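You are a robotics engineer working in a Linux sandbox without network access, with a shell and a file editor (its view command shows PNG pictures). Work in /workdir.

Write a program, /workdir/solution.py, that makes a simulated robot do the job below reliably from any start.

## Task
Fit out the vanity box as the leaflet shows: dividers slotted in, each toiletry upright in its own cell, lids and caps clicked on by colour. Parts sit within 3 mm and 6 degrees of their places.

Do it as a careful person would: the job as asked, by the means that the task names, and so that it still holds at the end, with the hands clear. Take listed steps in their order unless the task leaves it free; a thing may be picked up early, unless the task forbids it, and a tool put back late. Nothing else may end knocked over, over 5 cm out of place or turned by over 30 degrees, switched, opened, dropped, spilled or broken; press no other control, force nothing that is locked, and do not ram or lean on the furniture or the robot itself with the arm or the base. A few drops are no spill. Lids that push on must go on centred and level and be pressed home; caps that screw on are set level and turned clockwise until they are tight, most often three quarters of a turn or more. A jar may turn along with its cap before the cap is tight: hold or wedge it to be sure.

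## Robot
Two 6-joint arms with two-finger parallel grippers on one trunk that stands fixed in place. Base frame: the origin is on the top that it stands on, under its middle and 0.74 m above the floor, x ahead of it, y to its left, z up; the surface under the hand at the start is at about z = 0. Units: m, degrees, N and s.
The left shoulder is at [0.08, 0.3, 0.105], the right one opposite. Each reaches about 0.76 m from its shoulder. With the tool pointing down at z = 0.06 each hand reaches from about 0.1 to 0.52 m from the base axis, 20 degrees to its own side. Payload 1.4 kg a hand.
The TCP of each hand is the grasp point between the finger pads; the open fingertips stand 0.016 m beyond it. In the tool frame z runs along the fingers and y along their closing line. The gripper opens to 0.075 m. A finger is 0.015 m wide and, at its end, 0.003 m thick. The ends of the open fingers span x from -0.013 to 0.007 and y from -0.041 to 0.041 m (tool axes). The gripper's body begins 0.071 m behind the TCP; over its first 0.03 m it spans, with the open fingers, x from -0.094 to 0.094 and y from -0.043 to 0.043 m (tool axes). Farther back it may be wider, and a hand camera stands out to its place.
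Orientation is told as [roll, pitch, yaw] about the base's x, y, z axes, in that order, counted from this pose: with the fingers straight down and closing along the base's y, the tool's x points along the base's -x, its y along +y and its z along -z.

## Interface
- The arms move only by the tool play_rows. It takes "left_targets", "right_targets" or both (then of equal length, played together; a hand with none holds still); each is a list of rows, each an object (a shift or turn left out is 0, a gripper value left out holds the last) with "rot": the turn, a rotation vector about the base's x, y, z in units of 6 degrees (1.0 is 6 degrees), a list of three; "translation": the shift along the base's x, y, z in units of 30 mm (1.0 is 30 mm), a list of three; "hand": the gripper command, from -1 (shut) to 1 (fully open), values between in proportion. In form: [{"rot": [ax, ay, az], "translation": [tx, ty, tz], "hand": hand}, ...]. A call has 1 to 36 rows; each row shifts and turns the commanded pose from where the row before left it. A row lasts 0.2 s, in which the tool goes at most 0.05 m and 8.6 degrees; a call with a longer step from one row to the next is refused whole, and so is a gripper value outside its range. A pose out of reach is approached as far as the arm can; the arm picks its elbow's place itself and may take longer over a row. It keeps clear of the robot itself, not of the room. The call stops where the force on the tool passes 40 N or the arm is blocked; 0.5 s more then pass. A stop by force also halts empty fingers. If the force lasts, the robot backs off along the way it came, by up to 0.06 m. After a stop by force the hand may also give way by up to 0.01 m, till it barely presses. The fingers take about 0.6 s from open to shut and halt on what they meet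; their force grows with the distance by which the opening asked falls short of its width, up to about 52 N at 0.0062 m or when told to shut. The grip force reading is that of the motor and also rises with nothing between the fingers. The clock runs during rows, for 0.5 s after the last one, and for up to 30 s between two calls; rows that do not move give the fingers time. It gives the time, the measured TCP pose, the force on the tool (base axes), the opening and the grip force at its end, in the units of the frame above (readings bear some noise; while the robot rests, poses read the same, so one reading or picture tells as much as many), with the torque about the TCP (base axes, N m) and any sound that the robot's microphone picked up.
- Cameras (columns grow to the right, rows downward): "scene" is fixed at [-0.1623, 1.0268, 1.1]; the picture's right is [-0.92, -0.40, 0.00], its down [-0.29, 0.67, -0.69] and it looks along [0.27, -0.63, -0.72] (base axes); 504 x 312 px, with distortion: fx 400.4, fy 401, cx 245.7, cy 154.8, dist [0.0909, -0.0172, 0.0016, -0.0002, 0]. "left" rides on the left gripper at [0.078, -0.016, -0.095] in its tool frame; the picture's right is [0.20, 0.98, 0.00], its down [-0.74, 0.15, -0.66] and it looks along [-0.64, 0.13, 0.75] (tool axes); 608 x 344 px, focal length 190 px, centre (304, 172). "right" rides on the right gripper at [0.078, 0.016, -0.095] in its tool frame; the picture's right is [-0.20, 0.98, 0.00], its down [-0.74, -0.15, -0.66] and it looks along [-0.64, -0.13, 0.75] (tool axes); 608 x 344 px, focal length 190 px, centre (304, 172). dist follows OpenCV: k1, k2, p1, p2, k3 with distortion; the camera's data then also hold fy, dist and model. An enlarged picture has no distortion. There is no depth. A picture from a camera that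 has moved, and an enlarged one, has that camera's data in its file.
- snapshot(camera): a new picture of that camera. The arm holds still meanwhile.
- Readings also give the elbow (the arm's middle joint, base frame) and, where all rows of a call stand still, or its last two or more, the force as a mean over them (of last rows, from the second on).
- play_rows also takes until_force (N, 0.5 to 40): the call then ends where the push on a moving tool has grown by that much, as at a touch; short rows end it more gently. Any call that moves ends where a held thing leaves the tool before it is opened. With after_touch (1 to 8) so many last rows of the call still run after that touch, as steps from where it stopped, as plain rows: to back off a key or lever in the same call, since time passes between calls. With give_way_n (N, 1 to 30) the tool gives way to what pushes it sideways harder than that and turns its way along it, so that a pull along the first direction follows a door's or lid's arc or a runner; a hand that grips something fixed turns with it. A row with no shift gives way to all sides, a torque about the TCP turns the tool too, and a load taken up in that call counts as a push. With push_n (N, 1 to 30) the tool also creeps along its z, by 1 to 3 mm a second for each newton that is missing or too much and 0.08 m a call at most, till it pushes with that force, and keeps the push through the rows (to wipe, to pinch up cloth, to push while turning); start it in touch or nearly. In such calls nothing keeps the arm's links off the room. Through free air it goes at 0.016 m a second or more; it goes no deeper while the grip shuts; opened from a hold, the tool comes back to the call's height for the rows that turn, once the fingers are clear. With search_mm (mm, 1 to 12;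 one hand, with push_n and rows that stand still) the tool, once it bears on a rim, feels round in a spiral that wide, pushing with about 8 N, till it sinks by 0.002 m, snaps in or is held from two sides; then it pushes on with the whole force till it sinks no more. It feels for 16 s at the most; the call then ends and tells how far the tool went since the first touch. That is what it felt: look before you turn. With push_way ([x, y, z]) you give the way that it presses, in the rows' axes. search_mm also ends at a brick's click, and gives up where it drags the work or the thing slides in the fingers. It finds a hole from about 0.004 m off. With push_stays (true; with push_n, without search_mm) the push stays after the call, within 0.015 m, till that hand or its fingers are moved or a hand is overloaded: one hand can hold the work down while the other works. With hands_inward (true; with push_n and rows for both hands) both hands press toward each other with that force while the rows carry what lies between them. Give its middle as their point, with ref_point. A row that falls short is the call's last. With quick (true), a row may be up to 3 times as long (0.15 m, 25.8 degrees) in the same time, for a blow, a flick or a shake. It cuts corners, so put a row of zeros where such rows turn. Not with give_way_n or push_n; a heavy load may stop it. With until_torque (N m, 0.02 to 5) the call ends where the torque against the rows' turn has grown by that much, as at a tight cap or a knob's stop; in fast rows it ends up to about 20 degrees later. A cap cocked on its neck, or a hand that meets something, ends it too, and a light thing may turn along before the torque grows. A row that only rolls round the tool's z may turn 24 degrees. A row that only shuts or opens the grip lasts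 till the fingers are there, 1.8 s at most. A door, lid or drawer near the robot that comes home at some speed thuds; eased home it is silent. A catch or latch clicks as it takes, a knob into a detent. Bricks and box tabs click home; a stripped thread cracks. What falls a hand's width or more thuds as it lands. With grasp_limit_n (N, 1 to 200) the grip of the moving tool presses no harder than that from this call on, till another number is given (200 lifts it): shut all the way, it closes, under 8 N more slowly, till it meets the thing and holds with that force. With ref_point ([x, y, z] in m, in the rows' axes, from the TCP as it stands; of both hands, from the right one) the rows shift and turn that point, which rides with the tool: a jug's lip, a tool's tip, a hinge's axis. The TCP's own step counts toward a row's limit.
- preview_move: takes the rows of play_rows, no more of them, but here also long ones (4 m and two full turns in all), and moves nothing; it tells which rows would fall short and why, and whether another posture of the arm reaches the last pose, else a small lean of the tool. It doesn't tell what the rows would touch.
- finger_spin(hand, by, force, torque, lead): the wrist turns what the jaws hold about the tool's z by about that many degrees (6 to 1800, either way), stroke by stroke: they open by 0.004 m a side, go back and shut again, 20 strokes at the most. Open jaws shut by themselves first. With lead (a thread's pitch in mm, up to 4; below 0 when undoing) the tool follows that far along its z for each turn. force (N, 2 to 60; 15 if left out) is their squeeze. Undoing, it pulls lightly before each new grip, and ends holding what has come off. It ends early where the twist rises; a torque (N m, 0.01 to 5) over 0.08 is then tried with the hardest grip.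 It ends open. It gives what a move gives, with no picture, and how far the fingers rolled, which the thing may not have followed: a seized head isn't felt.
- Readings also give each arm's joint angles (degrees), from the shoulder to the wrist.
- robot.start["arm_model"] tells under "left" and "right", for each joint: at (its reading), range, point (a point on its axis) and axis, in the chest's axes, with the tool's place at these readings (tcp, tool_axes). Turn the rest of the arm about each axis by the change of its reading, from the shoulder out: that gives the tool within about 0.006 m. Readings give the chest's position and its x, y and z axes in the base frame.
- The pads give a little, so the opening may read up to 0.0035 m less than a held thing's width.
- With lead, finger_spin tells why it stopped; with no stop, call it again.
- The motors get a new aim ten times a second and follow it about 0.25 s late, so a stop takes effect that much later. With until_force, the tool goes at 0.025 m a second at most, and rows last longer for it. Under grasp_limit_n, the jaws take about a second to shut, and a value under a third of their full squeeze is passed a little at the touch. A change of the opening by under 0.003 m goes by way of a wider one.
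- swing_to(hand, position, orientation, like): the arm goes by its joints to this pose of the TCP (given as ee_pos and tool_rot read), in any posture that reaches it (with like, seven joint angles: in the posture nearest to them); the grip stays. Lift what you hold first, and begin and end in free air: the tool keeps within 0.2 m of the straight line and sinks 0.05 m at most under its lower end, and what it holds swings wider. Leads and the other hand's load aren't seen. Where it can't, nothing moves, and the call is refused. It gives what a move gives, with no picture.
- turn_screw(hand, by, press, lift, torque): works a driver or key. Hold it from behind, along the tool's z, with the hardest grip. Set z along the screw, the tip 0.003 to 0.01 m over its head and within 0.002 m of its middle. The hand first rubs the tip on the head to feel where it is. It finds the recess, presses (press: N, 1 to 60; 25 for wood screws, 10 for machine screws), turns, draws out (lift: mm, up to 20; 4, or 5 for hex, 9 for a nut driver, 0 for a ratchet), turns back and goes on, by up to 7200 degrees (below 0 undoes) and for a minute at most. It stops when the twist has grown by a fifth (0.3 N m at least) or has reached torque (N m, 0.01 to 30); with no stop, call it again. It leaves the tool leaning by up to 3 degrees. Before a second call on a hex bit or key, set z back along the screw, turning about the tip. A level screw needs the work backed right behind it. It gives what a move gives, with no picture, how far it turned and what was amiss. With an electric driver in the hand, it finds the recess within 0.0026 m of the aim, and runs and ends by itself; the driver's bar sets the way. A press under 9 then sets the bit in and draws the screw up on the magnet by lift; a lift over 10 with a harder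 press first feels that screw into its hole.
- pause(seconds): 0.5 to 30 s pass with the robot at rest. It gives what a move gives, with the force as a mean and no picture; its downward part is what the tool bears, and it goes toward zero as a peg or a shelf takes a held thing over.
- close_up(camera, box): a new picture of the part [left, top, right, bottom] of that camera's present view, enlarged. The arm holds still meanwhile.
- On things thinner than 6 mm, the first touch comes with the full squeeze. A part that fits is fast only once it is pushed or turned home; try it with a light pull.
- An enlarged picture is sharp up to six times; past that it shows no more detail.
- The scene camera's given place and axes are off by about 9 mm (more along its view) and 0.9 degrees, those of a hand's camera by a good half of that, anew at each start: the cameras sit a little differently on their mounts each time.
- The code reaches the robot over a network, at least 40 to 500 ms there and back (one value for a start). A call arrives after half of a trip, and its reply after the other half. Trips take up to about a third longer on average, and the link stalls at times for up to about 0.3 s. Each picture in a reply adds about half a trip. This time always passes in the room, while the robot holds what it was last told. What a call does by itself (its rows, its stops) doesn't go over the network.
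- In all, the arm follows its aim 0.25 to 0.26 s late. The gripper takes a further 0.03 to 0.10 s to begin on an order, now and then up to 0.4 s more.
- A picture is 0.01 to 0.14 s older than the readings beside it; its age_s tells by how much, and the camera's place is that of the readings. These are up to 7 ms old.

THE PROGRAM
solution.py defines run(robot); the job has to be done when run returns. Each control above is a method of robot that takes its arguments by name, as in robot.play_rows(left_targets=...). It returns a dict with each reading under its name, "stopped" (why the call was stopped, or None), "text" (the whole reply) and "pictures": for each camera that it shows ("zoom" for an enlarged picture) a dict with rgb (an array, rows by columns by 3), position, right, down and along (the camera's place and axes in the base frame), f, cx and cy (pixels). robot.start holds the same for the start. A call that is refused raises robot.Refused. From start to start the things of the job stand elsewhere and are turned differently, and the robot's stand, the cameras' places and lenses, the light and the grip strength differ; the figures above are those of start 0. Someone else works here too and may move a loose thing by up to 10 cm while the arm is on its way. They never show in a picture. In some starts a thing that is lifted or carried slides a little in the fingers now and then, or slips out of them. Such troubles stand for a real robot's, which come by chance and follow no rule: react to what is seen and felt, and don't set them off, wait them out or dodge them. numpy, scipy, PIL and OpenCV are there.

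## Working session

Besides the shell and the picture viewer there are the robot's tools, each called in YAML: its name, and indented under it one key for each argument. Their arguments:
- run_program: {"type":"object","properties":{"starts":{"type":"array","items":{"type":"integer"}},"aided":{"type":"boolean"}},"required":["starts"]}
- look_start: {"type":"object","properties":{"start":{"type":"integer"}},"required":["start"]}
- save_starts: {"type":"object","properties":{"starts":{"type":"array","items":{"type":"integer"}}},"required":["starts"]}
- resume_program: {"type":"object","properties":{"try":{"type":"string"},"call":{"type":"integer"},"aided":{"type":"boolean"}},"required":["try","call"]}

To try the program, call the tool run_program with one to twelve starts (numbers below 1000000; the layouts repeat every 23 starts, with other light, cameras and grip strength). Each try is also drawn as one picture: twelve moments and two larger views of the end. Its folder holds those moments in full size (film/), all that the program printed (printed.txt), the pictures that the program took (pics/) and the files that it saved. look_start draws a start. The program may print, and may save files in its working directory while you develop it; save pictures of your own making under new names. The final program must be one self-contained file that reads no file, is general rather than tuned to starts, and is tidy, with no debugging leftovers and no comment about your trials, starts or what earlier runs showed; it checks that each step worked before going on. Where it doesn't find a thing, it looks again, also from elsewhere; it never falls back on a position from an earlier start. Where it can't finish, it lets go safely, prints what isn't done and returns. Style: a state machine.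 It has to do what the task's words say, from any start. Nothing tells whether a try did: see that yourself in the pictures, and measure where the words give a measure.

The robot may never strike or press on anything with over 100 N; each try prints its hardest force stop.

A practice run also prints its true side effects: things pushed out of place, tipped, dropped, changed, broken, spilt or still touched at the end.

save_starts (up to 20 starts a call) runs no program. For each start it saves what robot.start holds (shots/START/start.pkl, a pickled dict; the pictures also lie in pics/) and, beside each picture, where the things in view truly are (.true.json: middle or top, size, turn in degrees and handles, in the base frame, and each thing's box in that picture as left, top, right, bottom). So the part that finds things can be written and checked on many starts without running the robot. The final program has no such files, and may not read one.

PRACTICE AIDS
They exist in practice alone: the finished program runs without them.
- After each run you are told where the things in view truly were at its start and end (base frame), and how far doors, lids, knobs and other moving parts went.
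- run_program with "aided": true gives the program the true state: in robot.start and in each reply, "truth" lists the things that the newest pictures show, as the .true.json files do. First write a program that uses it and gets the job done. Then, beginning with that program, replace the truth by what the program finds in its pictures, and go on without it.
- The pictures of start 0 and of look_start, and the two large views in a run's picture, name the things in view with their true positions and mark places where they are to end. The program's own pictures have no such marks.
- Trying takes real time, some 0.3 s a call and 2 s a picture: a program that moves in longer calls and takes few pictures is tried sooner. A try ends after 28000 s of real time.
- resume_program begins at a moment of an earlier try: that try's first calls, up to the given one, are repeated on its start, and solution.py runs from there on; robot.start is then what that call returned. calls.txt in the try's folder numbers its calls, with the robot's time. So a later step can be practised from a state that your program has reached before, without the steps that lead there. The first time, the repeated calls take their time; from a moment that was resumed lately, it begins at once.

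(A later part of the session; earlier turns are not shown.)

```bash
cd /workdir; cat src/h_search.py src/i_paths.py src/j_calibration.py
```

```text
# ---------------------------------------------------------------- finding things by their colours

class Evidence:
    """What a view says about where a thing may be, beside the things that are known already."""

    def __init__(self, view, known):
        self.view, self.maps = view, {}
        w, h = view.size // 4
        grid = np.stack(np.meshgrid(np.arange(w), np.arange(h)), -1).reshape(-1, 2) * 4 + 1.5
        _, depth, _, paints = cast(view.hiders + known, view.eye, view.rays(grid))
        self.depth, self.usual = np.minimum(depth, 9).reshape(h, w), np.zeros(view.rgb.shape[:2], np.float32)
        for paint in np.unique(paints):
            name = PAINT_NAMES[paint]
            where = cv2.dilate(np.uint8(paints == paint).reshape(h, w), np.ones((3, 3)))
            where = cv2.resize(where, tuple(view.size), interpolation=cv2.INTER_NEAREST)
            self.usual = np.maximum(self.usual, where * (view.map(name) if PAINTS[name] else np.float32(0.6)))

    def news(self, paint):
        """How well each pixel suits a paint and not the known things."""
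        if paint not in self.maps:
            self.maps[paint] = self.view.map(paint) * (1 - self.usual)
        return self.maps[paint]

    def pixels(self, uv):
        uv = np.clip(uv + 0.5, 0, self.view.size // 4 * 4 - 1).astype(int)
        return uv[..., 1], uv[..., 0]

    def weigh(self, thing, poses):
        """For each pose: the area that speaks for it less the area that speaks against it, and the area in sight.

        A thing should show its own paints, and they should end at its outline.
        """
        view, (points, normals, paints, area) = self.view, thing.shape.skin
        local = (inv(view.T) @ poses).astype(np.float32)
        X = apply(local, points.astype(np.float32))
        distance = np.sqrt(np.einsum("...i,...i", X, X))
        facing = -np.einsum("...i,...i", X, normals.astype(np.float32) @ local[:, :3, :3].transpose(0, 2, 1))
        uv = project(X, view.f, view.centre.astype(np.float32))
        v, u = self.pixels(uv)
        shown = area * np.maximum(facing, 0) / distance * (view.inside(uv) & (self.depth[v // 4, u // 4] > distance - 6 * MM))
        worth = np.zeros(shown.shape, np.float32)
        for paint in np.unique(paints):
            name, at = PAINT_NAMES[paint], (v[:, paints == paint], u[:, paints == paint])
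            like = view.map(name)[at] if PAINTS[name] else np.maximum(np.maximum(view.map("white")[at], view.map(thing.paint)[at]), 0.55)
            worth[:, paints == paint] = like * (2 - self.usual[at]) - 1
        ways = np.c_[np.cos(np.arange(10) * 36 * DEG), np.sin(np.arange(10) * 36 * DEG)].astype(np.float32)
        ring = np.take_along_axis(uv, (uv @ ways.T).argmax(1)[..., None], 1)
        ring = ring + ways * (2 + 4 * MM * view.f / distance.mean(1))[:, None, None]
        around = self.news(thing.paint)[self.pixels(np.concatenate([ring, (ring + np.roll(ring, 1, 1)) / 2], 1))]
        seen = shown.sum(1)
        return (shown * worth).sum(1) - 0.8 * around.mean(1) * seen, seen

    def votes(self, points, paints):
        """How well each point shows one of the paints, and whether it is in sight at all."""
        X = self.view.local(points)
        uv = project(X, self.view.f, self.view.centre)
        v, u = self.pixels(uv)
        seen = self.view.inside(uv) & (self.depth[v // 4, u // 4] > norm(X) - 6 * MM)
        return np.max([self.news(paint)[v, u] for paint in paints], 0) * seen, seen


def weigh(evidence, thing, poses):
    """The merit of each pose in several views: about 1 at best, and small if little is in sight."""
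    weight, seen = np.sum([each.weigh(thing, poses) for each in evidence], 0)
    return weight / (0.3 * seen + 0.7 * len(evidence) * len(thing.shape.skin[0]) * thing.shape.skin[3] / 4)


def tally(evidence, paints, xs, ys, heights):
    """For a grid of points: the votes of all the views for some paints, and how many views see each point."""
    grid = np.stack(np.meshgrid(xs, ys, heights, indexing="ij"), -1)
    return np.sum([each.votes(grid, paints) for each in evidence], 0)


def likely_places(evidence, thing, low, high, count):
    """For each of a thing's cues, the places within an area at which the views agree best in showing it."""
    pitch = max(8 * MM, thing.reach / 8)
    heights = np.linspace(12 * MM, max(12 * MM, thing.shape.bounds[1][2]), 1 + int(thing.shape.bounds[1][2] / (2 * pitch)))
    xs, ys = (np.arange(a, b, pitch) for a, b in zip(low, high))
    places = []
    for cue in thing.cues:
        votes, seen = tally(evidence, [cue], xs, ys, heights)
        score = cv2.GaussianBlur((votes / (seen + 1)).max(2) ** 2, (0, 0), 0.25 * thing.reach / pitch)
        for _ in range(count):
            i, j = np.unravel_index(score.argmax(), score.shape)
            place = np.array([xs[i], ys[j]])
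            if score[i, j] > 0.01 and all(norm(place - other) > 0.4 * thing.reach for other in places):
                places.append(place)
            score[np.hypot(xs[:, None] - xs[i], ys - ys[j]) < 0.02 + thing.reach] = 0
    return places


def grounded(thing, centres, R, ground):
    """Poses with the middle over the centres and the lowest corner at the height of the ground."""
    T = pose(np.c_[centres[:, :2], ground], R)
    T[:, :2, 3] -= (R @ thing.middle)[:, :2]
    T[:, 2, 3] -= (thing.shape.corners @ R[:, 2].T).min(0)
    return T


def search(evidence, thing, place, rest, rng, ground=(0.0, 0.0), turn=np.pi):
    """The merit and the best pose of a thing that rests in some way near a place; poses are drawn and bred."""
    tilt, play, roll = np.array(rest) * DEG
    spread = 6 * MM + 0.3 * thing.reach
    drawn = rng.normal([*place, 0, np.mean(ground), tilt], [spread, spread, turn, np.ptp(ground), play], (300, 5))
    for shrink in (0.4, 0.25, 0.12, 0.06, 0):
        drawn[:, 3] = np.clip(drawn[:, 3], *ground)
        poses = grounded(thing, drawn, spin(2, drawn[:, 2]) @ spin(0, drawn[:, 4]) @ spin(2, roll), drawn[:, 3])
        merit = weigh(evidence, thing, poses)
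        order = np.argsort(-merit)
        elite = drawn[order[:10]]
        step = shrink * np.array([spread, spread, min(turn, 0.9), 2 * np.ptp(ground), play])
        drawn = np.vstack([elite, np.repeat(elite, 9, 0) + rng.normal(0, step, (90, 5))])
    return merit[order[0]], poses[order[0]]
# ---------------------------------------------------------------- clearance, paths and places to look from

FAR = 0.05


def segment_distance(points, a, b):
    along = np.clip(np.sum((points - a) * (b - a), -1) / np.sum((b - a) ** 2, -1), 0, 1)
    return norm(points - a - along[..., None] * (b - a))


def gaps(centres, radii, obstacles):
    """For sets of balls (sets, balls, 3): how far each set stays from the obstacles, up to FAR."""
    least = np.full(len(centres), FAR)
    flat, sizes = centres.reshape(-1, 3), np.tile(radii, len(centres))
    if not len(flat):
        return least
    low, high = flat.min(0) - radii.max() - FAR, flat.max(0) + radii.max() + FAR
    for thing in obstacles:
        corners = thing.corners
        bottom, top = corners.min(0), corners.max(0)
        if (bottom < high).all() and (top > low).all():
            near = np.flatnonzero(flat[:, 2] - sizes < top[2] + FAR / 2)
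            near = near[(np.abs(flat[near] - (bottom + top) / 2) - sizes[near, None] < (top - bottom + FAR) / 2).all(1)]
            if len(near):
                np.minimum.at(least, near // len(radii), thing.distance(flat[near]) - sizes[near])
    return least


def clearance(arm, postures, obstacles, width, thinning=1):
    """How far the arm stays from the obstacles, the table and itself in each posture, up to FAR.

    The links and the bulk of the hand count as larger than they are, the fingers do not.
    """
    centres, radii = hand_balls(arm.side, round(width / MM))
    keep = (radii > 0) | (np.arange(len(radii)) // 2 % thinning == 0)
    hand = apply(arm.hand_at(postures), centres[keep])
    links = apply(arm.base, link_balls(arm.side, postures))
    balls, sizes = np.concatenate([hand, links[:, 3:]], 1), np.r_[radii[keep], LINK_RADII[3:] + 4 * MM]
    own = (segment_distance(hand[:, ::4], links[:, :1], links[:, 6:7]) - radii[keep][::4]).min(1) - 0.04
    camera = segment_distance(hand[:, -1], links[:, 7], links[:, 12]) - 0.045
    return np.min([gaps(balls, sizes, obstacles), (balls[..., 2] - sizes).min(1), own, camera], 0)


def load_clearance(thing, poses, obstacles):
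    """How far a thing stays from the obstacles and the table at each pose."""
    points = apply(poses, np.vstack([thing.shape.skin[0][:110], thing.shape.corners[::1 + len(thing.shape.corners) // 50]]))
    return np.minimum(gaps(points, np.zeros(points.shape[1]), obstacles), points[..., 2].min(1))


def room_for(arm, postures, obstacles, width):
    """The clearance of the arm and of what it holds."""
    least = clearance(arm, postures, obstacles, width, 3)
    if arm.held:
        least = np.minimum(least, load_clearance(arm.held, arm.hand_at(postures) @ arm.hold, obstacles))
    return least


def rise(arm, q, height, way=EZ):
    """Postures 10 mm apart that take the hand straight up from q, leaning it outward only as far as the arm needs that."""
    T, postures = arm.hand_at(q), [q]
    wrist = apply(T, -TCP_FROM_WRIST) - shoulder_axis(arm.side)
    axis, lean = unit(np.cross(wrist, EZ)), 0.0
    for up in np.arange(0.01, height + 1e-6, 0.01):
        leans = lean + np.arange(0, 9, 1.0) * DEG
        options = arm.posture_for(pose(T[:3, 3] + up * way, np.array([rot(axis * a) for a in leans]) @ T[:3, :3]))
        good = np.flatnonzero(arm.room(options) > min(2 * DEG, arm.room(q)))
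        if not len(good):
            break
        lean = leans[good[0]]
        postures.append(options[good[0]])
    return np.array(postures)


def between(a, b):
    count = int(np.abs(b - a).max() / (3 * DEG)) + 1
    return a + (b - a) * np.arange(1, count + 1)[:, None] / count


def plan_path(arm, goal, obstacles, width, rng):
    """Postures and speeds that take the arm to the goal: up, across in the clear, and down."""
    def free(postures):
        return room_for(arm, postures, obstacles, width)

    def ways_up(q):
        postures = rise(arm, q, 0.18)
        room = free(postures)
        hemmed = np.flatnonzero(room < min(room[0] - 2 * MM, 6 * MM))
        top = hemmed[0] if len(hemmed) else len(postures)
        clear = np.flatnonzero(room[:top] >= min(WANTED_GAP, room[:top].max()))
        return [postures[:k + 1] for k in sorted({min(clear[0] + more, clear[-1]) for more in (0, 4, 9, 18)})]

    def tucked(q):
        return np.r_[q[0], TUCKED[1:4], q[4:]]

    ups, downs = ways_up(arm.posture), ways_up(goal)
    tries = sorted(([up, [], down] for up in ups for down in downs), key=lambda way: len(way[0]) + len(way[2]))
    for up, down in ((ups[0], downs[0]), (ups[-1], downs[-1])):
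        a, b = up[-1], down[-1]
        tries += [[up, vias, down] for vias in ([tucked((a + b) / 2)], [tucked(a), tucked(b)], [tucked(a)], [tucked(b)])]
    for k in range(80):
        up, down = ups[rng.integers(len(ups))], downs[rng.integers(len(downs))]
        ends = [up[-1], down[-1]] if k % 2 else [(up[-1] + down[-1]) / 2]
        vias = [q + (tucked(q) - q) * rng.uniform() + rng.normal(0, [0.2, 0.2, 0.3, 0.4, 0.3, 0.5]) for q in ends]
        if arm.room(np.array(vias)).min() > 3 * DEG:
            tries.append([up, vias, down])
    best = None
    for up, vias, down in tries:
        keys = [up[-1], *vias, down[-1]]
        across = np.vstack([up[-1:]] + [between(a, b) for a, b in zip(keys, keys[1:])])
        room = free(across)
        gone = np.r_[0, np.cumsum(norm(np.diff(arm.hand_at(across)[:, :3, 3], axis=0)))]
        wanted = np.minimum(WANTED_GAP, np.minimum(room[0] + 0.15 * gone, room[-1] + 0.15 * (gone[-1] - gone)) - MM)
        lack = (wanted - room).max() + (arm.room(across).min() < min(0, arm.room(across[0])))
        if best is None or lack < best[0]:
            best = lack, up, across, down
        if lack <= 0:
            break
    lack, up, across, down = best
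    if lack > 0.6 * WANTED_GAP:
        raise Trouble("no clear way")
    speeds = np.r_[[0.45] * (len(up) - 1), [1.0 if lack <= 0 else 0.5] * (len(across) - 1), [0.45] * (len(down) - 1)]
    return np.vstack([up[1:], across[1:], down[-2::-1] if len(down) > 1 else down[:0]]), speeds


WANTED_GAP = 22 * MM
TUCKED = np.array([0, -45, 120, 55, 90, 0]) * DEG


def viewpoint(arm, points, obstacles, hiders, rng, distance=0.25, elevation=55, unlike=(), facing=()):
    """A posture from which the hand's camera sees the points, and what is amiss with it as a cost.

    unlike lists postures to differ from, facing the directions from which the points are best seen.
    """
    count, target = 8000, points.mean(0)
    rising = np.clip(rng.normal(elevation, 14, count), 12, 88) * DEG
    bearing = rng.uniform(-np.pi, np.pi, count)
    away = distance * np.exp(rng.normal(0, 0.25, count))
    sight = spin(2, bearing) @ spin(1, np.pi / 2 + rising) @ spin(2, rng.uniform(-np.pi, np.pi, count))
    R = sight @ spin(0, -rng.uniform(12, 32, count) * DEG) @ spin(1, rng.normal(0, 14, count) * DEG)
    cameras = pose(target - away[:, None] * sight[..., 2], R)
    postures = arm.posture_for(cameras @ inv(arm.mount))
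    good = arm.room(postures) > 5 * DEG
    postures, cameras = postures[good], cameras[good]
    X = np.einsum("nkj,nji->nki", points - cameras[:, None, :3, 3], cameras[:, :3, :3])
    framed = (np.abs(project(X, arm.focal, 0)) < arm.size / 2 - 8).all(-1)
    cost = (3 * (1 - framed.mean(1)) + np.abs(np.log(away[good] / distance)) + np.abs(rising[good] / DEG - elevation) / 40
            + 0.12 * norm(postures - arm.posture))
    if len(unlike):
        cost -= np.minimum(cdist(postures, np.array(unlike)).min(1), 1.5)
    if len(facing):
        cost += 2 * (1 - (unit(cameras[:, :3, 3] - target) @ np.transpose(facing)).max(1))
    order = []
    for batch in np.array_split(np.argsort(cost), 1 + len(cost) // 80):
        if len(order) < 25:
            order += list(batch[room_for(arm, postures[batch], obstacles, arm.width) > WANTED_GAP])
    order = np.array(order[:30], int)
    if not len(order):
        if distance > 0.9:
            raise Trouble("no place to look from")
        return viewpoint(arm, points, obstacles, hiders, rng, 1.25 * distance, max(25, elevation - 8), unlike, facing)
    for k in order:
        eye, hand = cameras[k, :3, 3], cameras[k] @ inv(arm.mount)
        depth = cast(hiders + hand_things(arm.side, hand, arm.width), eye, unit(points - eye))[1]
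        cost[k] += 3 * np.mean(framed[k] & (depth < norm(points - eye) - 8 * MM))
    return postures[order[cost[order].argmin()]], cost[order].min()


def lookout(arm, cells, need, obstacles, hiders, rng):
    """The posture that shows the most of the cells that need to be seen, and how well it shows each."""
    def quality(cameras):
        X = np.einsum("nkj,nji->nki", cells - cameras[:, None, :3, 3], cameras[:, :3, :3])
        uv, distance = project(X, arm.focal, arm.centre), norm(X)
        framed = ((uv > 10) & (uv < arm.size - 10)).all(-1)
        u, v = (np.clip(uv, 0, arm.size - 1) // 8).astype(int).transpose(2, 0, 1)
        return framed * open_sight[v, u] * np.minimum(1, 0.4 / distance) ** 2 * np.minimum(1, 1.3 * cameras[:, 2:3, 3] / distance)

    uv = np.stack(np.meshgrid(*(np.arange(4, n + 8, 8) for n in arm.size)), -1)
    rays = unit(np.dstack([(uv - arm.centre) / arm.focal, np.ones(uv.shape[:2])])) @ arm.mount[:3, :3].T
    hidden = cast(hand_things(arm.side, np.eye(4), arm.width), arm.mount[:3, 3], rays.reshape(-1, 3))[0] >= 0
    open_sight = 1 - cv2.dilate(np.uint8(hidden).reshape(uv.shape[:2]), np.ones((3, 3)))
    postures = rng.uniform([-100, -60, 30, 130, 45, -110], [100, 40, 150, 235, 135, 110], (3000, 6)) * DEG
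    postures[:, 3] -= postures[:, 1] + postures[:, 2]
    postures = postures[arm.room(postures) > 5 * DEG]
    postures = postures[room_for(arm, postures, obstacles, arm.width) > WANTED_GAP][:700]
    cameras = arm.hand_at(postures) @ arm.mount
    shown, effort = quality(cameras), 1 + 0.06 * norm(postures - arm.posture)
    best = np.argsort(-shown @ need / effort)[:40]
    for k in best:
        to = cells - cameras[k, :3, 3]
        shown[k] *= cast(hiders + [arm.limbs(postures[k])], cameras[k, :3, 3], unit(to))[1] > norm(to)
    k = best[(shown[best] @ need / effort[best]).argmax()]
    return postures[k], shown[k]
# ---------------------------------------------------------------- calibration

def table_colour(views):
    """The colour that the table has in a camera: the commonest near-grey where the table should be."""
    pixels = []
    for view in views:
        grid = np.stack(np.meshgrid(*(np.arange(2, n, 4) for n in view.size)), -1).reshape(-1, 2)
        x, y, _ = view.on_level(grid, 0).T
        pixels.append(view.rgb[grid[:, 1], grid[:, 0]][(x > -0.05) & (x < 0.5) & (np.abs(y) < 0.4)])
    pixels = np.vstack(pixels)
    pixels = pixels[pixels.mean(1) > 0.6 * np.percentile(pixels.mean(1), 85)]
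    chroma, grey = pixels / pixels.mean(1, keepdims=True), np.array([1.0, 1.06, 0.92])
    for within in (0.15, 0.08, 0.05, 0.03, 0.03):
        near = norm(chroma - grey) <= max(within, np.percentile(norm(chroma - grey), 3))
        grey = np.median(chroma[near], 0)
    return np.median(pixels[near], 0)


def root_of(information):
    return np.linalg.cholesky(information).T


class Calibration:
    """Finds the arms' errors and the box's place from how the cameras saw the box and the fingers."""

    def __init__(self, arms, room):
        self.arms, self.room, self.box = arms, room, room.box
        self.sightings, self.mounts = {arm: [] for arm in arms}, {arm: [] for arm in arms}

    def add_fingers(self, shot):
        arm = shot.arm
        own = View(shot.rgb, shot.f, shot.centre, arm.given_mount, shot.white)
        hand = hand_things(arm.side, np.eye(4), shot.stance[arm][1])
        fit = Fit([own], hand, {own: firmness(5, 0.5)}, hand[:2], ((1, 7), (1, 5), (0, 5), (0, 2.5)))
        self.mounts[arm].append((min(fit.share.values()), twist_to(arm.given_mount, own.T), fit.gained + fit.prior))

    def box_poses(self, shot, rough):
        """Where the box may be for a view: where it is known to be, then where its colours put it."""
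        if self.box.T is not None:
            yield self.box.T
        if rough:
            evidence = self.room.evidence([shot], self.box)
            places = likely_places(evidence, self.box, (0.12, -0.4), (0.55, 0.4), 2)
            for _, T, _ in self.room.candidates(evidence, self.box, places)[:1]:
                yield from (T @ flat_pose(0, 0, quarter * np.pi / 2) for quarter in (0, 1))

    def add_box(self, shot):
        """Fits a camera's pose to the box and, if that works, learns from it."""
        rough, camera, found = len(self.sightings[shot.arm]) < 5, shot.T, [(0.45, None)]
        for T in self.box_poses(shot, rough):
            if self.box.T is not None and np.cos(heading(T[:, 0]) - heading(self.box.T[:, 0])) < 0:
                T = T @ flat_pose(0, 0, np.pi)
            box = self.box.at(T)
            for stages in ((((2, 6), (1, 7), (1, 4)),) if rough else ()) + (((0, 5), (0, 2.5), (0, 2.5)),):
                fit = Fit([shot], [box] + self.room.stands, {shot: firmness(20, 4) if rough else firmness(6, 1.2)}, [box], stages)
            if fit.length[box] > 200:
                found.append((fit.share[box], (T, shot.T, fit.doubt(shot))))
            shot.T = camera
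            if T is self.box.T and fit.share[box] > 0.6:
                break
        best = max(found, key=lambda each: each[0])[1]
        shot.note = np.round(max(f[0] for f in found), 2)  # dev
        if best:
            T, camera, doubt = best
            turn = np.kron(np.eye(2), T[:3, :3])
            doubt = turn.T @ doubt @ turn + np.linalg.inv(firmness(0.8, 0.12))
            self.sightings[shot.arm].append((shot.stance[shot.arm][0], inv(T) @ camera, root_of(np.linalg.inv(doubt))))
            if self.box.T is None:
                self.box.T = T
            self.solve()

    def misfits(self, x):
        box, misfits = flat_pose(*x[:3]), []
        for arm, errors in zip(self.arms, x[3:].reshape(-1, len(USUAL_ERRORS))):
            misfits.append(0.5 * (errors - USUAL_ERRORS) / ERROR_SPREAD)
            if self.mounts[arm]:
                _, twists, informations = zip(*sorted(self.mounts[arm], key=lambda mount: -mount[0])[:5])
                misfits.append(root_of(np.mean(informations, 0)) @ (errors[MOUNT] - np.median(twists, 0)))
            if self.sightings[arm]:
                motors, cameras, roots = map(np.array, zip(*self.sightings[arm]))
                off = twist_to(inv(box) @ arm.camera_for(motors, errors), cameras)
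                misfits.append(0.5 * np.einsum("nij,nj->ni", roots, off).ravel())
        return np.concatenate(misfits)

    def solve(self):
        start = np.r_[self.box.T[:2, 3], heading(self.box.T[:, 0]), np.ravel([arm.errors for arm in self.arms])]
        scale = np.r_[0.01, 0.01, 0.02, np.tile(ERROR_SPREAD, len(self.arms))]
        x = least_squares(self.misfits, start, x_scale=scale, loss="soft_l1", max_nfev=25, ftol=1e-4).x
        self.box.T = flat_pose(*x[:3])
        for arm, errors in zip(self.arms, x[3:].reshape(-1, len(USUAL_ERRORS))):
            arm.errors = errors
```

```bash
cd /workdir; cat src/k_room.py src/l_grasps.py
```

```text
# ---------------------------------------------------------------- what is known to be where

def table_top(low, high):
    return Thing("table", Blocks([cuboid(*np.c_[low, high] / MM, (-20, -2), "table")]), np.eye(4))


class Room:
    """The things on the table as last seen, and the walls behind it and to its right."""

    def __init__(self, rng, keep_alive):
        self.rng, self.keep_alive = rng, keep_alive
        self.box = Thing("vanity box", box_shape(), paint="felt")
        self.leaflet = Thing("leaflet", leaflet_shape(), paint="paper")
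        self.boards = [Thing("board", board_shape(rails), paint="board") for rails in (True, False)]
        self.parts = leaflet_parts()
        self.stands = [post(0, 0, 52, 45), post(0, 0, 42, 900)]
        for s in SIDES.values():
            self.stands += [post(0.06, 0.3 * s, 42, 100), slab("stand", (22, 98), (300 * s - 102, 300 * s + 102), (0, 12))]
        self.any_leaflet = slab("leaflet", (470, 900), (-900, 900), (0, 900))
        self.any_part, self.unsure = slab("part", (-100, 800), (-900, 900), (-900, 120)), True
        self.bound(0.66, -0.40)
        self.top = table_top((-0.2, -1.1), (1.0, 1.1))

    def things(self, *without):
        """All that is found on the table."""
        found = [thing for thing in [self.box, self.leaflet] + self.boards + self.parts if thing.T is not None]
        return self.stands + [thing for thing in found if thing not in without]

    def obstacles(self, *without):
        """The things, the walls, and the spaces in which something not yet found may stand."""
        unknown = [self.any_leaflet] * (self.leaflet.T is None) + [self.any_part] * self.unsure
        return self.things(*without) + self.walls + unknown

    def lift_for(self, part, T):
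        """How far a part has to go straight up from a pose to be clear of the box or of its host."""
        if part.kind == "cover":
            return 18 * MM
        return (RIM - FLOOR + (12 if part.kind == "divider" else 6)) * MM if self.in_box(T[:3, 3]) else 15 * MM

    def in_box(self, point):
        return (np.abs(apply(inv(self.box.T), point)[:2]) < self.box.shape.bounds[1][:2]).all()

    def move_box(self, T, *without):
        """Puts the box, and what is in it, at a new pose."""
        move = T @ inv(self.box.T)
        for part in self.parts:
            if part.T is not None and part not in without and self.in_box(part.centre):
                part.T = move @ part.T
        self.box.T = T

    def ground(self, part):
        """Lowers or lifts a part outside the box onto the table or board that it must be resting on."""
        foot = part.corners[part.corners[:, 2].argmin()]
        edge = min(np.max(np.abs(apply(inv(board.T), foot)[:2]) - board.shape.bounds[1][:2]) for board in self.boards)
        levels = np.array([0.0] * int(edge > -8 * MM) + [BOARD_TOP * MM] * int(edge < 8 * MM))
        step = levels[np.abs(levels - foot[2]).argmin()] - foot[2]
        if step > -12 * MM and not self.in_box(part.centre):
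            part.T = shifted(part.T, step * EZ)

    def goal(self, part):
        return (part.host or self.box).T @ part.home

    def bound(self, back, right):
        """Sets where the walls begin."""
        self.back, self.right = back, right
        self.top = table_top(*self.table)
        self.walls = [slab("wall", (back / MM + 5, 1500), (-1500, 1500), (0, 1200)),
                      slab("wall", (-900, 1500), (-1500, right / MM - 5), (0, 1200)),
                      slab("next table", (-200, 900), (right / MM + 1210, 1800), (0, 120))]

    @property
    def table(self):
        """Two opposite corners of the table."""
        return np.array([-0.04, self.right]), np.array([self.back, self.right + 1.2])

    def evidence(self, shots, *without):
        return [Evidence(shot, self.things(*without) + [self.top]) for shot in shots]

    def best_of(self, evidence, thing, place, count):
        """The views that show most of a place."""
        points = np.r_[place[:2], 0.4 * thing.shape.bounds[1][2] + 0.01] + 0.5 * thing.reach * np.r_[np.eye(3)[:2], -np.eye(3)[:2], [[0, 0, 0]]]
        merit = np.array([each.votes(points, thing.cues)[1].mean() * each.view.f / norm(points[-1] - each.view.eye) for each in evidence])
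        return [evidence[k] for k in np.argsort(-merit)[:count] if merit[k] > 0]

    def refine(self, thing, shots, firm, stages=((0, 5), (0, 3), (0, 2))):
        """Fits a thing's edges in several views."""
        self.keep_alive()
        free = {thing: firm, **{shot: firmness(1, 0.25) for shot in shots[1:]}}
        cameras = [shot.T for shot in shots]
        fit = Fit(shots, self.things(thing) + [thing], free, (), stages)
        for shot, T in zip(shots, cameras):
            shot.T = T
        return fit

    def has_room(self, thing, *without):
        """Whether a thing's middle is over the table and not within another thing."""
        low, high = self.table
        others = [other.distance(thing.centre[None])[0] for other in self.things(*self.boards, *without)]
        return (low < thing.centre[:2]).all() and (thing.centre[:2] < high).all() and min(others) > 0.3 * np.ptp(thing.shape.bounds, axis=0).min()

    def candidates(self, evidence, thing, places, ground=(0.0, 0.0), turn=np.pi):
        """Poses near the places, each with its merit, best first."""
        found = []
        for place in places:
            best = self.best_of(evidence, thing, place, 8)
            for rest in thing.rests if best else ():
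                self.keep_alive()
                merit, T = search(best, thing, place, rest, self.rng, ground, turn)
                if self.has_room(thing.at(T), thing):
                    found.append((merit - 0.03 * (rest != UPRIGHT), T, best))
        return sorted(found, key=lambda each: -each[0])

    def find_front(self, shots):
        """Turns the box so that the wall with the yellow plate is its front; tells whether the views leave no doubt."""
        wall = np.array([(x, -95.5, z) for x in range(-48, 49, 3) for z in (20, 23, 27, 30)]) * MM
        plate, beside = np.abs(wall[:, 0]) < 26 * MM, np.abs(wall[:, 0]) > 35 * MM
        poses, weights = [self.box.T @ flat_pose(0, 0, yaw) for yaw in (0, np.pi)], np.zeros(2)
        for shot, (k, T) in itertools.product(shots, enumerate(poses)):
            points = apply(T, wall)
            to, uv = points - shot.eye, shot.project(points)
            seen = shot.inside(uv) & (cast(shot.hiders + self.things(), shot.eye, unit(to))[1] > norm(to) - 3 * MM)
            if min(seen[plate].mean(), seen[beside].mean()) > 0.3:
                yellow = sample(shot.soft, uv[:, None])[:, 0] / shot.white @ [0, 1, -0.7] + 0.02
                contrast = np.median(yellow[plate & seen]) / max(np.median(yellow[beside & seen]), 0.02)
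                size = np.clip(np.mean(unit(to) @ T[:3, 1] * shot.f / norm(to)) / 200, 0, 1) ** 2
                weights[k] += size * np.clip((contrast - 1.45) / 0.4, -1, 1)
        self.box.T = poses[weights.argmax()]
        self.box.note = weights  # dev
        return np.ptp(weights) > 1.2

    def find_walls(self, shots):
        """The walls begin where a dark skirting runs along the table."""
        xs, ys = np.arange(0, 0.9, 0.005), self.box.T[1, 3] - np.arange(-0.55, 0.85, 0.005)
        votes, seen = tally(self.evidence(shots), ["skirting"], xs, ys, [0.0])[..., 0]
        beside = np.abs(np.abs(ys - self.box.T[1, 3]) - 0.42) < 0.1
        back = np.flatnonzero((votes[:, beside].sum(1) > 0.35 * seen[:, beside].sum(1) + 5) & (xs > 0.55))
        right = np.flatnonzero((votes[20:120].sum(0) > 0.4 * seen[20:120].sum(0) + 5) & (ys < -0.37))
        self.bound(xs[back[0]] if len(back) else self.back, ys[right[0]] if len(right) else self.right)

    def fit_fixture(self, thing, evidence, poses, least):
        """Gives a thing that stands flat the one of the poses at which its edges fit best, if they fit well enough."""
        found = [(least, None)]
        for thing.T in poses:
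            shots = [each.view for each in self.best_of(evidence, thing, thing.centre, 6)]
            fit = self.refine(thing, shots, firmness((25, 25, 0.1), (0.01, 0.01, 5)), ((2, 6), (2, 4), (1, 4), (0, 4), (0, 2.5)))
            found.append((fit.share[thing], thing.T))
        thing.T = max(found, key=lambda each: each[0])[1]

    def find_leaflet(self, shots):
        """Its foot is a line with paper right behind it and none before it."""
        evidence = self.evidence(shots, self.leaflet)
        xs, ys = np.arange(0.36, self.back, 0.005), self.box.T[1, 3] + np.arange(-0.5, 0.5, 0.005)
        votes, seen = tally(evidence, ["paper"], xs, ys, [7 * MM])[..., 0]
        pattern = np.full((11, 95), -1.0)
        pattern[5:, 5:-5] = 1
        score = cv2.filter2D(votes / (seen + 1), -1, pattern, borderType=cv2.BORDER_CONSTANT)
        i, j = np.unravel_index(score.argmax(), score.shape)
        self.fit_fixture(self.leaflet, evidence, [flat_pose(xs[i], ys[j] + aside) for aside in (0, -0.03, 0.03)], 0.6)

    def find_boards(self, shots):
        """The rack is to the left of the box, the plain board to its right."""
        evidence, (low, high), y = self.evidence(shots, *self.boards), self.table, self.box.T[1, 3]
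        for board, area in zip(self.boards, (((low[0], y), high), (low, (high[0], y)))):
            places = likely_places(evidence, board, *area, 1)
            self.fit_fixture(board, evidence, [T for _, T, _ in self.candidates(evidence, board, places * 2, turn=0.05)], 0.4)

    def find_dividers(self, shots):
        """The dividers begin in the slots of the rack."""
        evidence, rack = self.evidence(shots), self.boards[0]
        for part, x in zip(self.parts, RACK_SLOTS):
            part.T = rack.T @ flat_pose(x * MM, 0, np.pi / 2, BOARD_TOP * MM)
        for part in self.parts[:len(RACK_SLOTS)]:
            views = [each.view for each in self.best_of(evidence, part, part.centre, 6)]
            self.refine(part, views, firmness((2, 2, 1), (1, 1, 0.5)), ((0, 3), (0, 2)))

    def find_part(self, part, shots, low, high, level=BOARD_TOP):
        """Seeks a part within an area, up to some level in mm, by its paints; its edges decide among the best poses."""
        evidence = self.evidence(shots, part)
        found = self.candidates(evidence, part, likely_places(evidence, part, low, high, 3), (0.0, level * MM))
        tried = [(0.0, None)]
        for merit, part.T, best in found[:4]:
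            if merit > max(0.0, 0.6 * found[0][0]):
                fit = self.refine(part, [each.view for each in best[:5]], firmness((6, 6, 4), 15))
                merit = weigh(best, part, part.T[None])[0]
                if fit.share[part] > 0.3 and merit > 0:
                    tried.append((merit + 0.5 * fit.share[part], part.T))
        part.note, part.T = max(tried, key=lambda each: each[0])  # dev
        part.T = max(tried, key=lambda each: each[0])[1]
        if part.T is not None:
            self.ground(part)

    def recognise(self, part, shot):
        """The pose at which a close view shows a part near where it was last seen, or None."""
        evidence, foot = self.evidence([shot], part), part.corners[:, 2].min()
        poses = [(weigh(evidence, part, part.T[None])[0], part.T, 8)]
        if part.kind != "divider" or not self.stands_upright(part):
            found = self.candidates(evidence, part, [part.centre[:2]], (foot - 8 * MM, foot + 5 * MM))
            poses += [(merit, T, 3) for merit, T, _ in found if merit > found[0][0] - 0.25]
        tried = []
        for _, T, error in poses:
            trial = part.at(T)
            firm = firmness((4, 4, 2), (0.7, 0.7, 1.5)) if part.kind == "divider" and T is part.T else firmness(8, 10)
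            fit = Fit([shot], self.things(part) + [trial], {trial: firm}, (), stages_for(shot, trial, error))
            tried.append((fit.share[trial], fit.length[trial], weigh(evidence, part, trial.T[None])[0], trial.T))
        longest = max(length for _, length, _, _ in tried) + 1
        share, _, merit, T = max(tried, key=lambda each: (each[0] - 0.3) * each[1] / longest + 0.7 * each[2])
        say("recognise", [f"{s:.2f}/{n:.0f}/{m:.2f}/t{angle_between(T[:3, 2], EZ) / DEG:.0f}" for s, n, m, T in tried])  # dev
        return T if share > 0.35 and merit > -0.05 else None

    def stands_upright(self, part):
        return part.T[2, 2] > np.cos(12 * DEG)

    def register(self, shot, *without):
        """Fits a camera's pose to the box; tells whether that worked."""
        camera = shot.T
        fit = Fit([shot], self.things(*without), {shot: firmness(8, 1.5)}, [self.box], stages_for(shot, self.box, 8))
        say("register", f"{fit.share[self.box]:.2f}/{fit.length[self.box]:.0f}", (twist_to(camera, shot.T) * U6).round(1))  # dev
        if fit.share[self.box] < 0.45 or fit.length[self.box] < 200:
            shot.T = camera
            return False
        return True


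# ---------------------------------------------------------------- grips, and routes from grip to grip

PAD = 11 * MM       # the middle of the contact lies this far beyond the TCP
PLAY = 2.5 * MM     # the least that each finger stands off a part before and after a grip
LEANS = (0, 8, 16, 25, 35, 45, 55, 70, 90, 110, 125, 135, 145, 160)


@lru_cache(maxsize=None)
def grips_of(part):
    """The ways to hold a part: the hand's poses in the part's frame, the widths, and what each way costs."""
    low, high = part.band
    heights = [h for h in high - np.array((2.5, 4, 5.5, 7, 10, 13) if part.kind == "cover" else (4, 8, 13, 20, 30)) if h > low + 3]
    sides, offsets = (0, 90) if part.kind == "carton" else (0,), (0, 14, 45, 58, 70) if part.kind == "divider" else (0,)
    line = np.arange(low, high)[:, None] * MM * EZ
    balls, radii = hand_balls("left", 0)
    grips = []
    for side, lean, x, h in itertools.product(sides, np.unique([LEANS, np.negative(LEANS)]), np.unique([offsets, np.negative(offsets)]), heights):
        R = spin(2, side * DEG) @ spin(1, -lean * DEG) @ DOWN
        grip = pose(np.array([x, 0, h]) * MM - PAD * R[:, 2], R)
        across, _, along = apply(inv(grip), line + x * MM * EX).T / MM
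        contact = np.sum((np.abs(along - 2) < 14) & (across < 7) & (across > -17 + 0.8 * along))
        tips = apply(grip, np.array([(x, 0, 16) for x in FINGER_LEVELS[0, 1:3]]) * MM)[:, 2].min()
        if part.kind == "cover" and abs(lean) < 60 and tips < 0.8 * MM:
            continue
        if contact >= 6 and (part.shape.distance(apply(grip, balls[radii > 0])) - radii[radii > 0]).min() > 5 * MM:
            grips.append((grip, np.abs(R[:, 1]) @ part.size, 14 / contact + abs(x) / 30 + (min(abs(lean), 60) / 40) ** 2))
    return tuple(map(np.array, zip(*grips)))


def turns_of(part):
    """The turns about its own axis that leave a part the same."""
    return pose(R=spin(2, np.arange(0, 360, 12 if part.round else 180) * DEG))


def way_out(hand):
    """Upward, but within the plane of the fingers."""
    return unit(EZ - hand[..., :3, 1] * hand[..., 2:3, 1])


def hand_gap(arm, hands, width, obstacles):
    """How far the hand stays from the obstacles at its poses and on the way out from them."""
    centres, radii = hand_balls(arm.side, round(width / MM))
    return np.min([gaps(apply(shifted(hands, up * way_out(hands)), centres), radii, obstacles) for up in (0, 0.02, 0.045)], 0)


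class Stop:
    """A pose of a part at which a hand may take it or leave it, and what that costs each arm with each grip."""

    def __init__(self, part, T, room, arms, grips):
        self.poses, lift = T @ turns_of(part), room.lift_for(part, T)
        self.costs = np.full((len(arms), len(grips[0]), len(self.poses)), np.inf)
        hands = self.poses @ grips[0][:, None]
        ground = [] if part.kind == "cover" and abs(T[2, 2]) > 0.5 else room.boards
        others = room.obstacles(part, part.host, part.cover, *room.boards)
        wanted = (hands[..., 2, 2] < -0.42) & (np.abs(hands[..., 2, 1]) < 0.45)
        for (a, arm), width in itertools.product(enumerate(arms), np.unique(grips[1])):
            g, t = np.nonzero(wanted & (grips[1] == width)[:, None])
            ends = shifted(hands[g, t], np.array([-3 * MM, lift])[:, None, None] * way_out(hands[g, t]))
            spare = arm.room(arm.posture_for(ends)).min(0)
            g, t, spare = (x[spare > 1.5 * DEG] for x in (g, t, spare))
            if len(g):
                postures, opening = arm.posture_for(hands[g, t]), width + 2 * PLAY
                below = clearance(arm, postures, ground, opening)
                links = gaps(apply(arm.base, link_balls(arm.side, postures))[:, 3:], LINK_RADII[3:] + 8 * MM, others)
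                beside = np.minimum(hand_gap(arm, hands[g, t], opening, others), links)
                cost = (grips[2][g] + 4 * DEG / spare + 4 * hands[g, t, 2, 1] ** 2 + 0.5 * (1 + hands[g, t, 2, 2])
                        + 1.2 * MM / np.maximum(below, 1e-6) + 2.5 * MM / np.maximum(beside, 1e-6))
                self.costs[a, g, t] = np.where((below > 0.9 * MM) & (beside > 0.8 * MM), cost, np.inf)
        self.cost = self.costs.min(2)


class Leg:
    """One carry of a part: which arm, which grip, and the part's poses at both ends."""

    def __init__(self, arms, grips, start, end, final):
        a, g = np.unravel_index((start.cost + end.cost).argmin(), start.cost.shape)
        self.arm, self.final, self.grip, self.width = arms[a], final, grips[0][g], grips[1][g]
        self.start, self.end = (stop.poses[stop.costs[a, g].argmin()] for stop in (start, end))


def free_places(part, room, arms):
    """Roomy places on the table or a board: some within easy reach of each arm, some of both."""
    (x0, y0), (x1, y1) = room.table
    points = np.array([(x, y, 0.0) for x in np.arange(x0 + 0.05, x1 - 0.05, 0.015) for y in np.arange(y0 + 0.06, y1 - 0.06, 0.015)])
    space = np.min([thing.distance(points + 0.011 * EZ) for thing in room.obstacles(part, *room.boards)], 0)
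    for board in room.boards:
        edge = np.max(np.abs(apply(inv(board.T), points)[:, :2]) - board.shape.bounds[1][:2], 1)
        points[edge < 0, 2] = BOARD_TOP * MM
        space = np.minimum(space, np.abs(edge) + 0.012)
    space = np.minimum(space, room.boards[0].distance(points + 0.011 * EZ))
    ease = np.array([-np.abs(norm(points - shoulder_axis(arm.side)) - 0.38) for arm in arms])
    places = []
    for merit in (*ease, ease.min(0)):
        merit = np.where(space > 0.6 * part.reach + 0.016, np.minimum(space, 0.085) + 0.35 * merit, -np.inf)
        for _ in range(3):
            best = points[merit.argmax()]
            if merit.max() > -np.inf and all(norm(best - place) > 0.04 for place in places):
                places.append(best)
            merit[norm(points - best) < 0.09] = -np.inf
    return places


def plan_leg(part, room, arms):
    """The first carry of the cheapest route to a part's place, with up to two stops on the table for a new grip.

    If an arm holds the part already, the route begins with that grip.
    """
    def link(a, b):
        return (a.cost + b.cost).min() + LEG_COST

    def stop_on(place, R, above=0.0):
        room.keep_alive()
        return Stop(part, grounded(part, place[None], R[None], place[2:] + above)[0], room, arms, grips)

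    grips, holder = grips_of(part), next((arm for arm in arms if arm.held), None)
    if holder:
        grips = [np.concatenate([each, [extra]]) for each, extra in zip(grips, (inv(holder.hold), holder.width + 2 * MM, 0))]
    start, end = (Stop(part, T, room, arms, grips) for T in (part.T, room.goal(part)))
    if holder:
        start.cost = np.full_like(start.cost, np.inf)
        start.cost[arms.index(holder), -1] = 0
    routes, least = [(link(start, end), end)], start.cost.min() + end.cost.min() + 2 * LEG_COST
    if routes[0][0] > least + 3 and part.kind != "divider":
        upright = [spin(2, yaw * DEG) for yaw in ((0,) if part.round else (0, 45, 90, 135))]
        lying = [spin(2, yaw * DEG) @ spin(0, np.pi / 2) for yaw in range(0, 360, 45)]
        topples = part.kind == "cover" and part.T[2, 2] < -0.5 and part.size[2] > 0.6 * part.size[0]
        places, stops, others = free_places(part, room, arms), [], room.obstacles(part, *room.boards)
        for rests in (upright, lying):
            for R, place in itertools.product(rests, places):
                corners = apply(grounded(part, place[None], R[None], place[2:]), part.shape.corners)
                if gaps(corners, np.zeros(corners.shape[1]), others)[0] > 8 * MM:
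                    rest = stop_on(place, R)
                    stops.append((stop_on(place, R @ spin(0, 18 * DEG), MM) if topples and rests is lying else rest, rest))
            onward = [link(rest, end) for _, rest in stops]
            for (drop, rest), ahead in zip(stops, onward):
                ahead = min(ahead, *(link(rest, again) + more for (again, _), more in zip(stops, onward)))
                routes.append((link(start, drop) + ahead, drop))
            if min(cost for cost, _ in routes) < least + 9:
                break
    cost, first = min(routes, key=lambda route: route[0])
    if cost == np.inf:
        raise Trouble("no grip leads to its place")
    leg = Leg(arms, grips, start, first, first is end)
    leg.note = cost, start.cost.min(), end.cost.min()  # dev
    return leg


LEG_COST = 2.0
```

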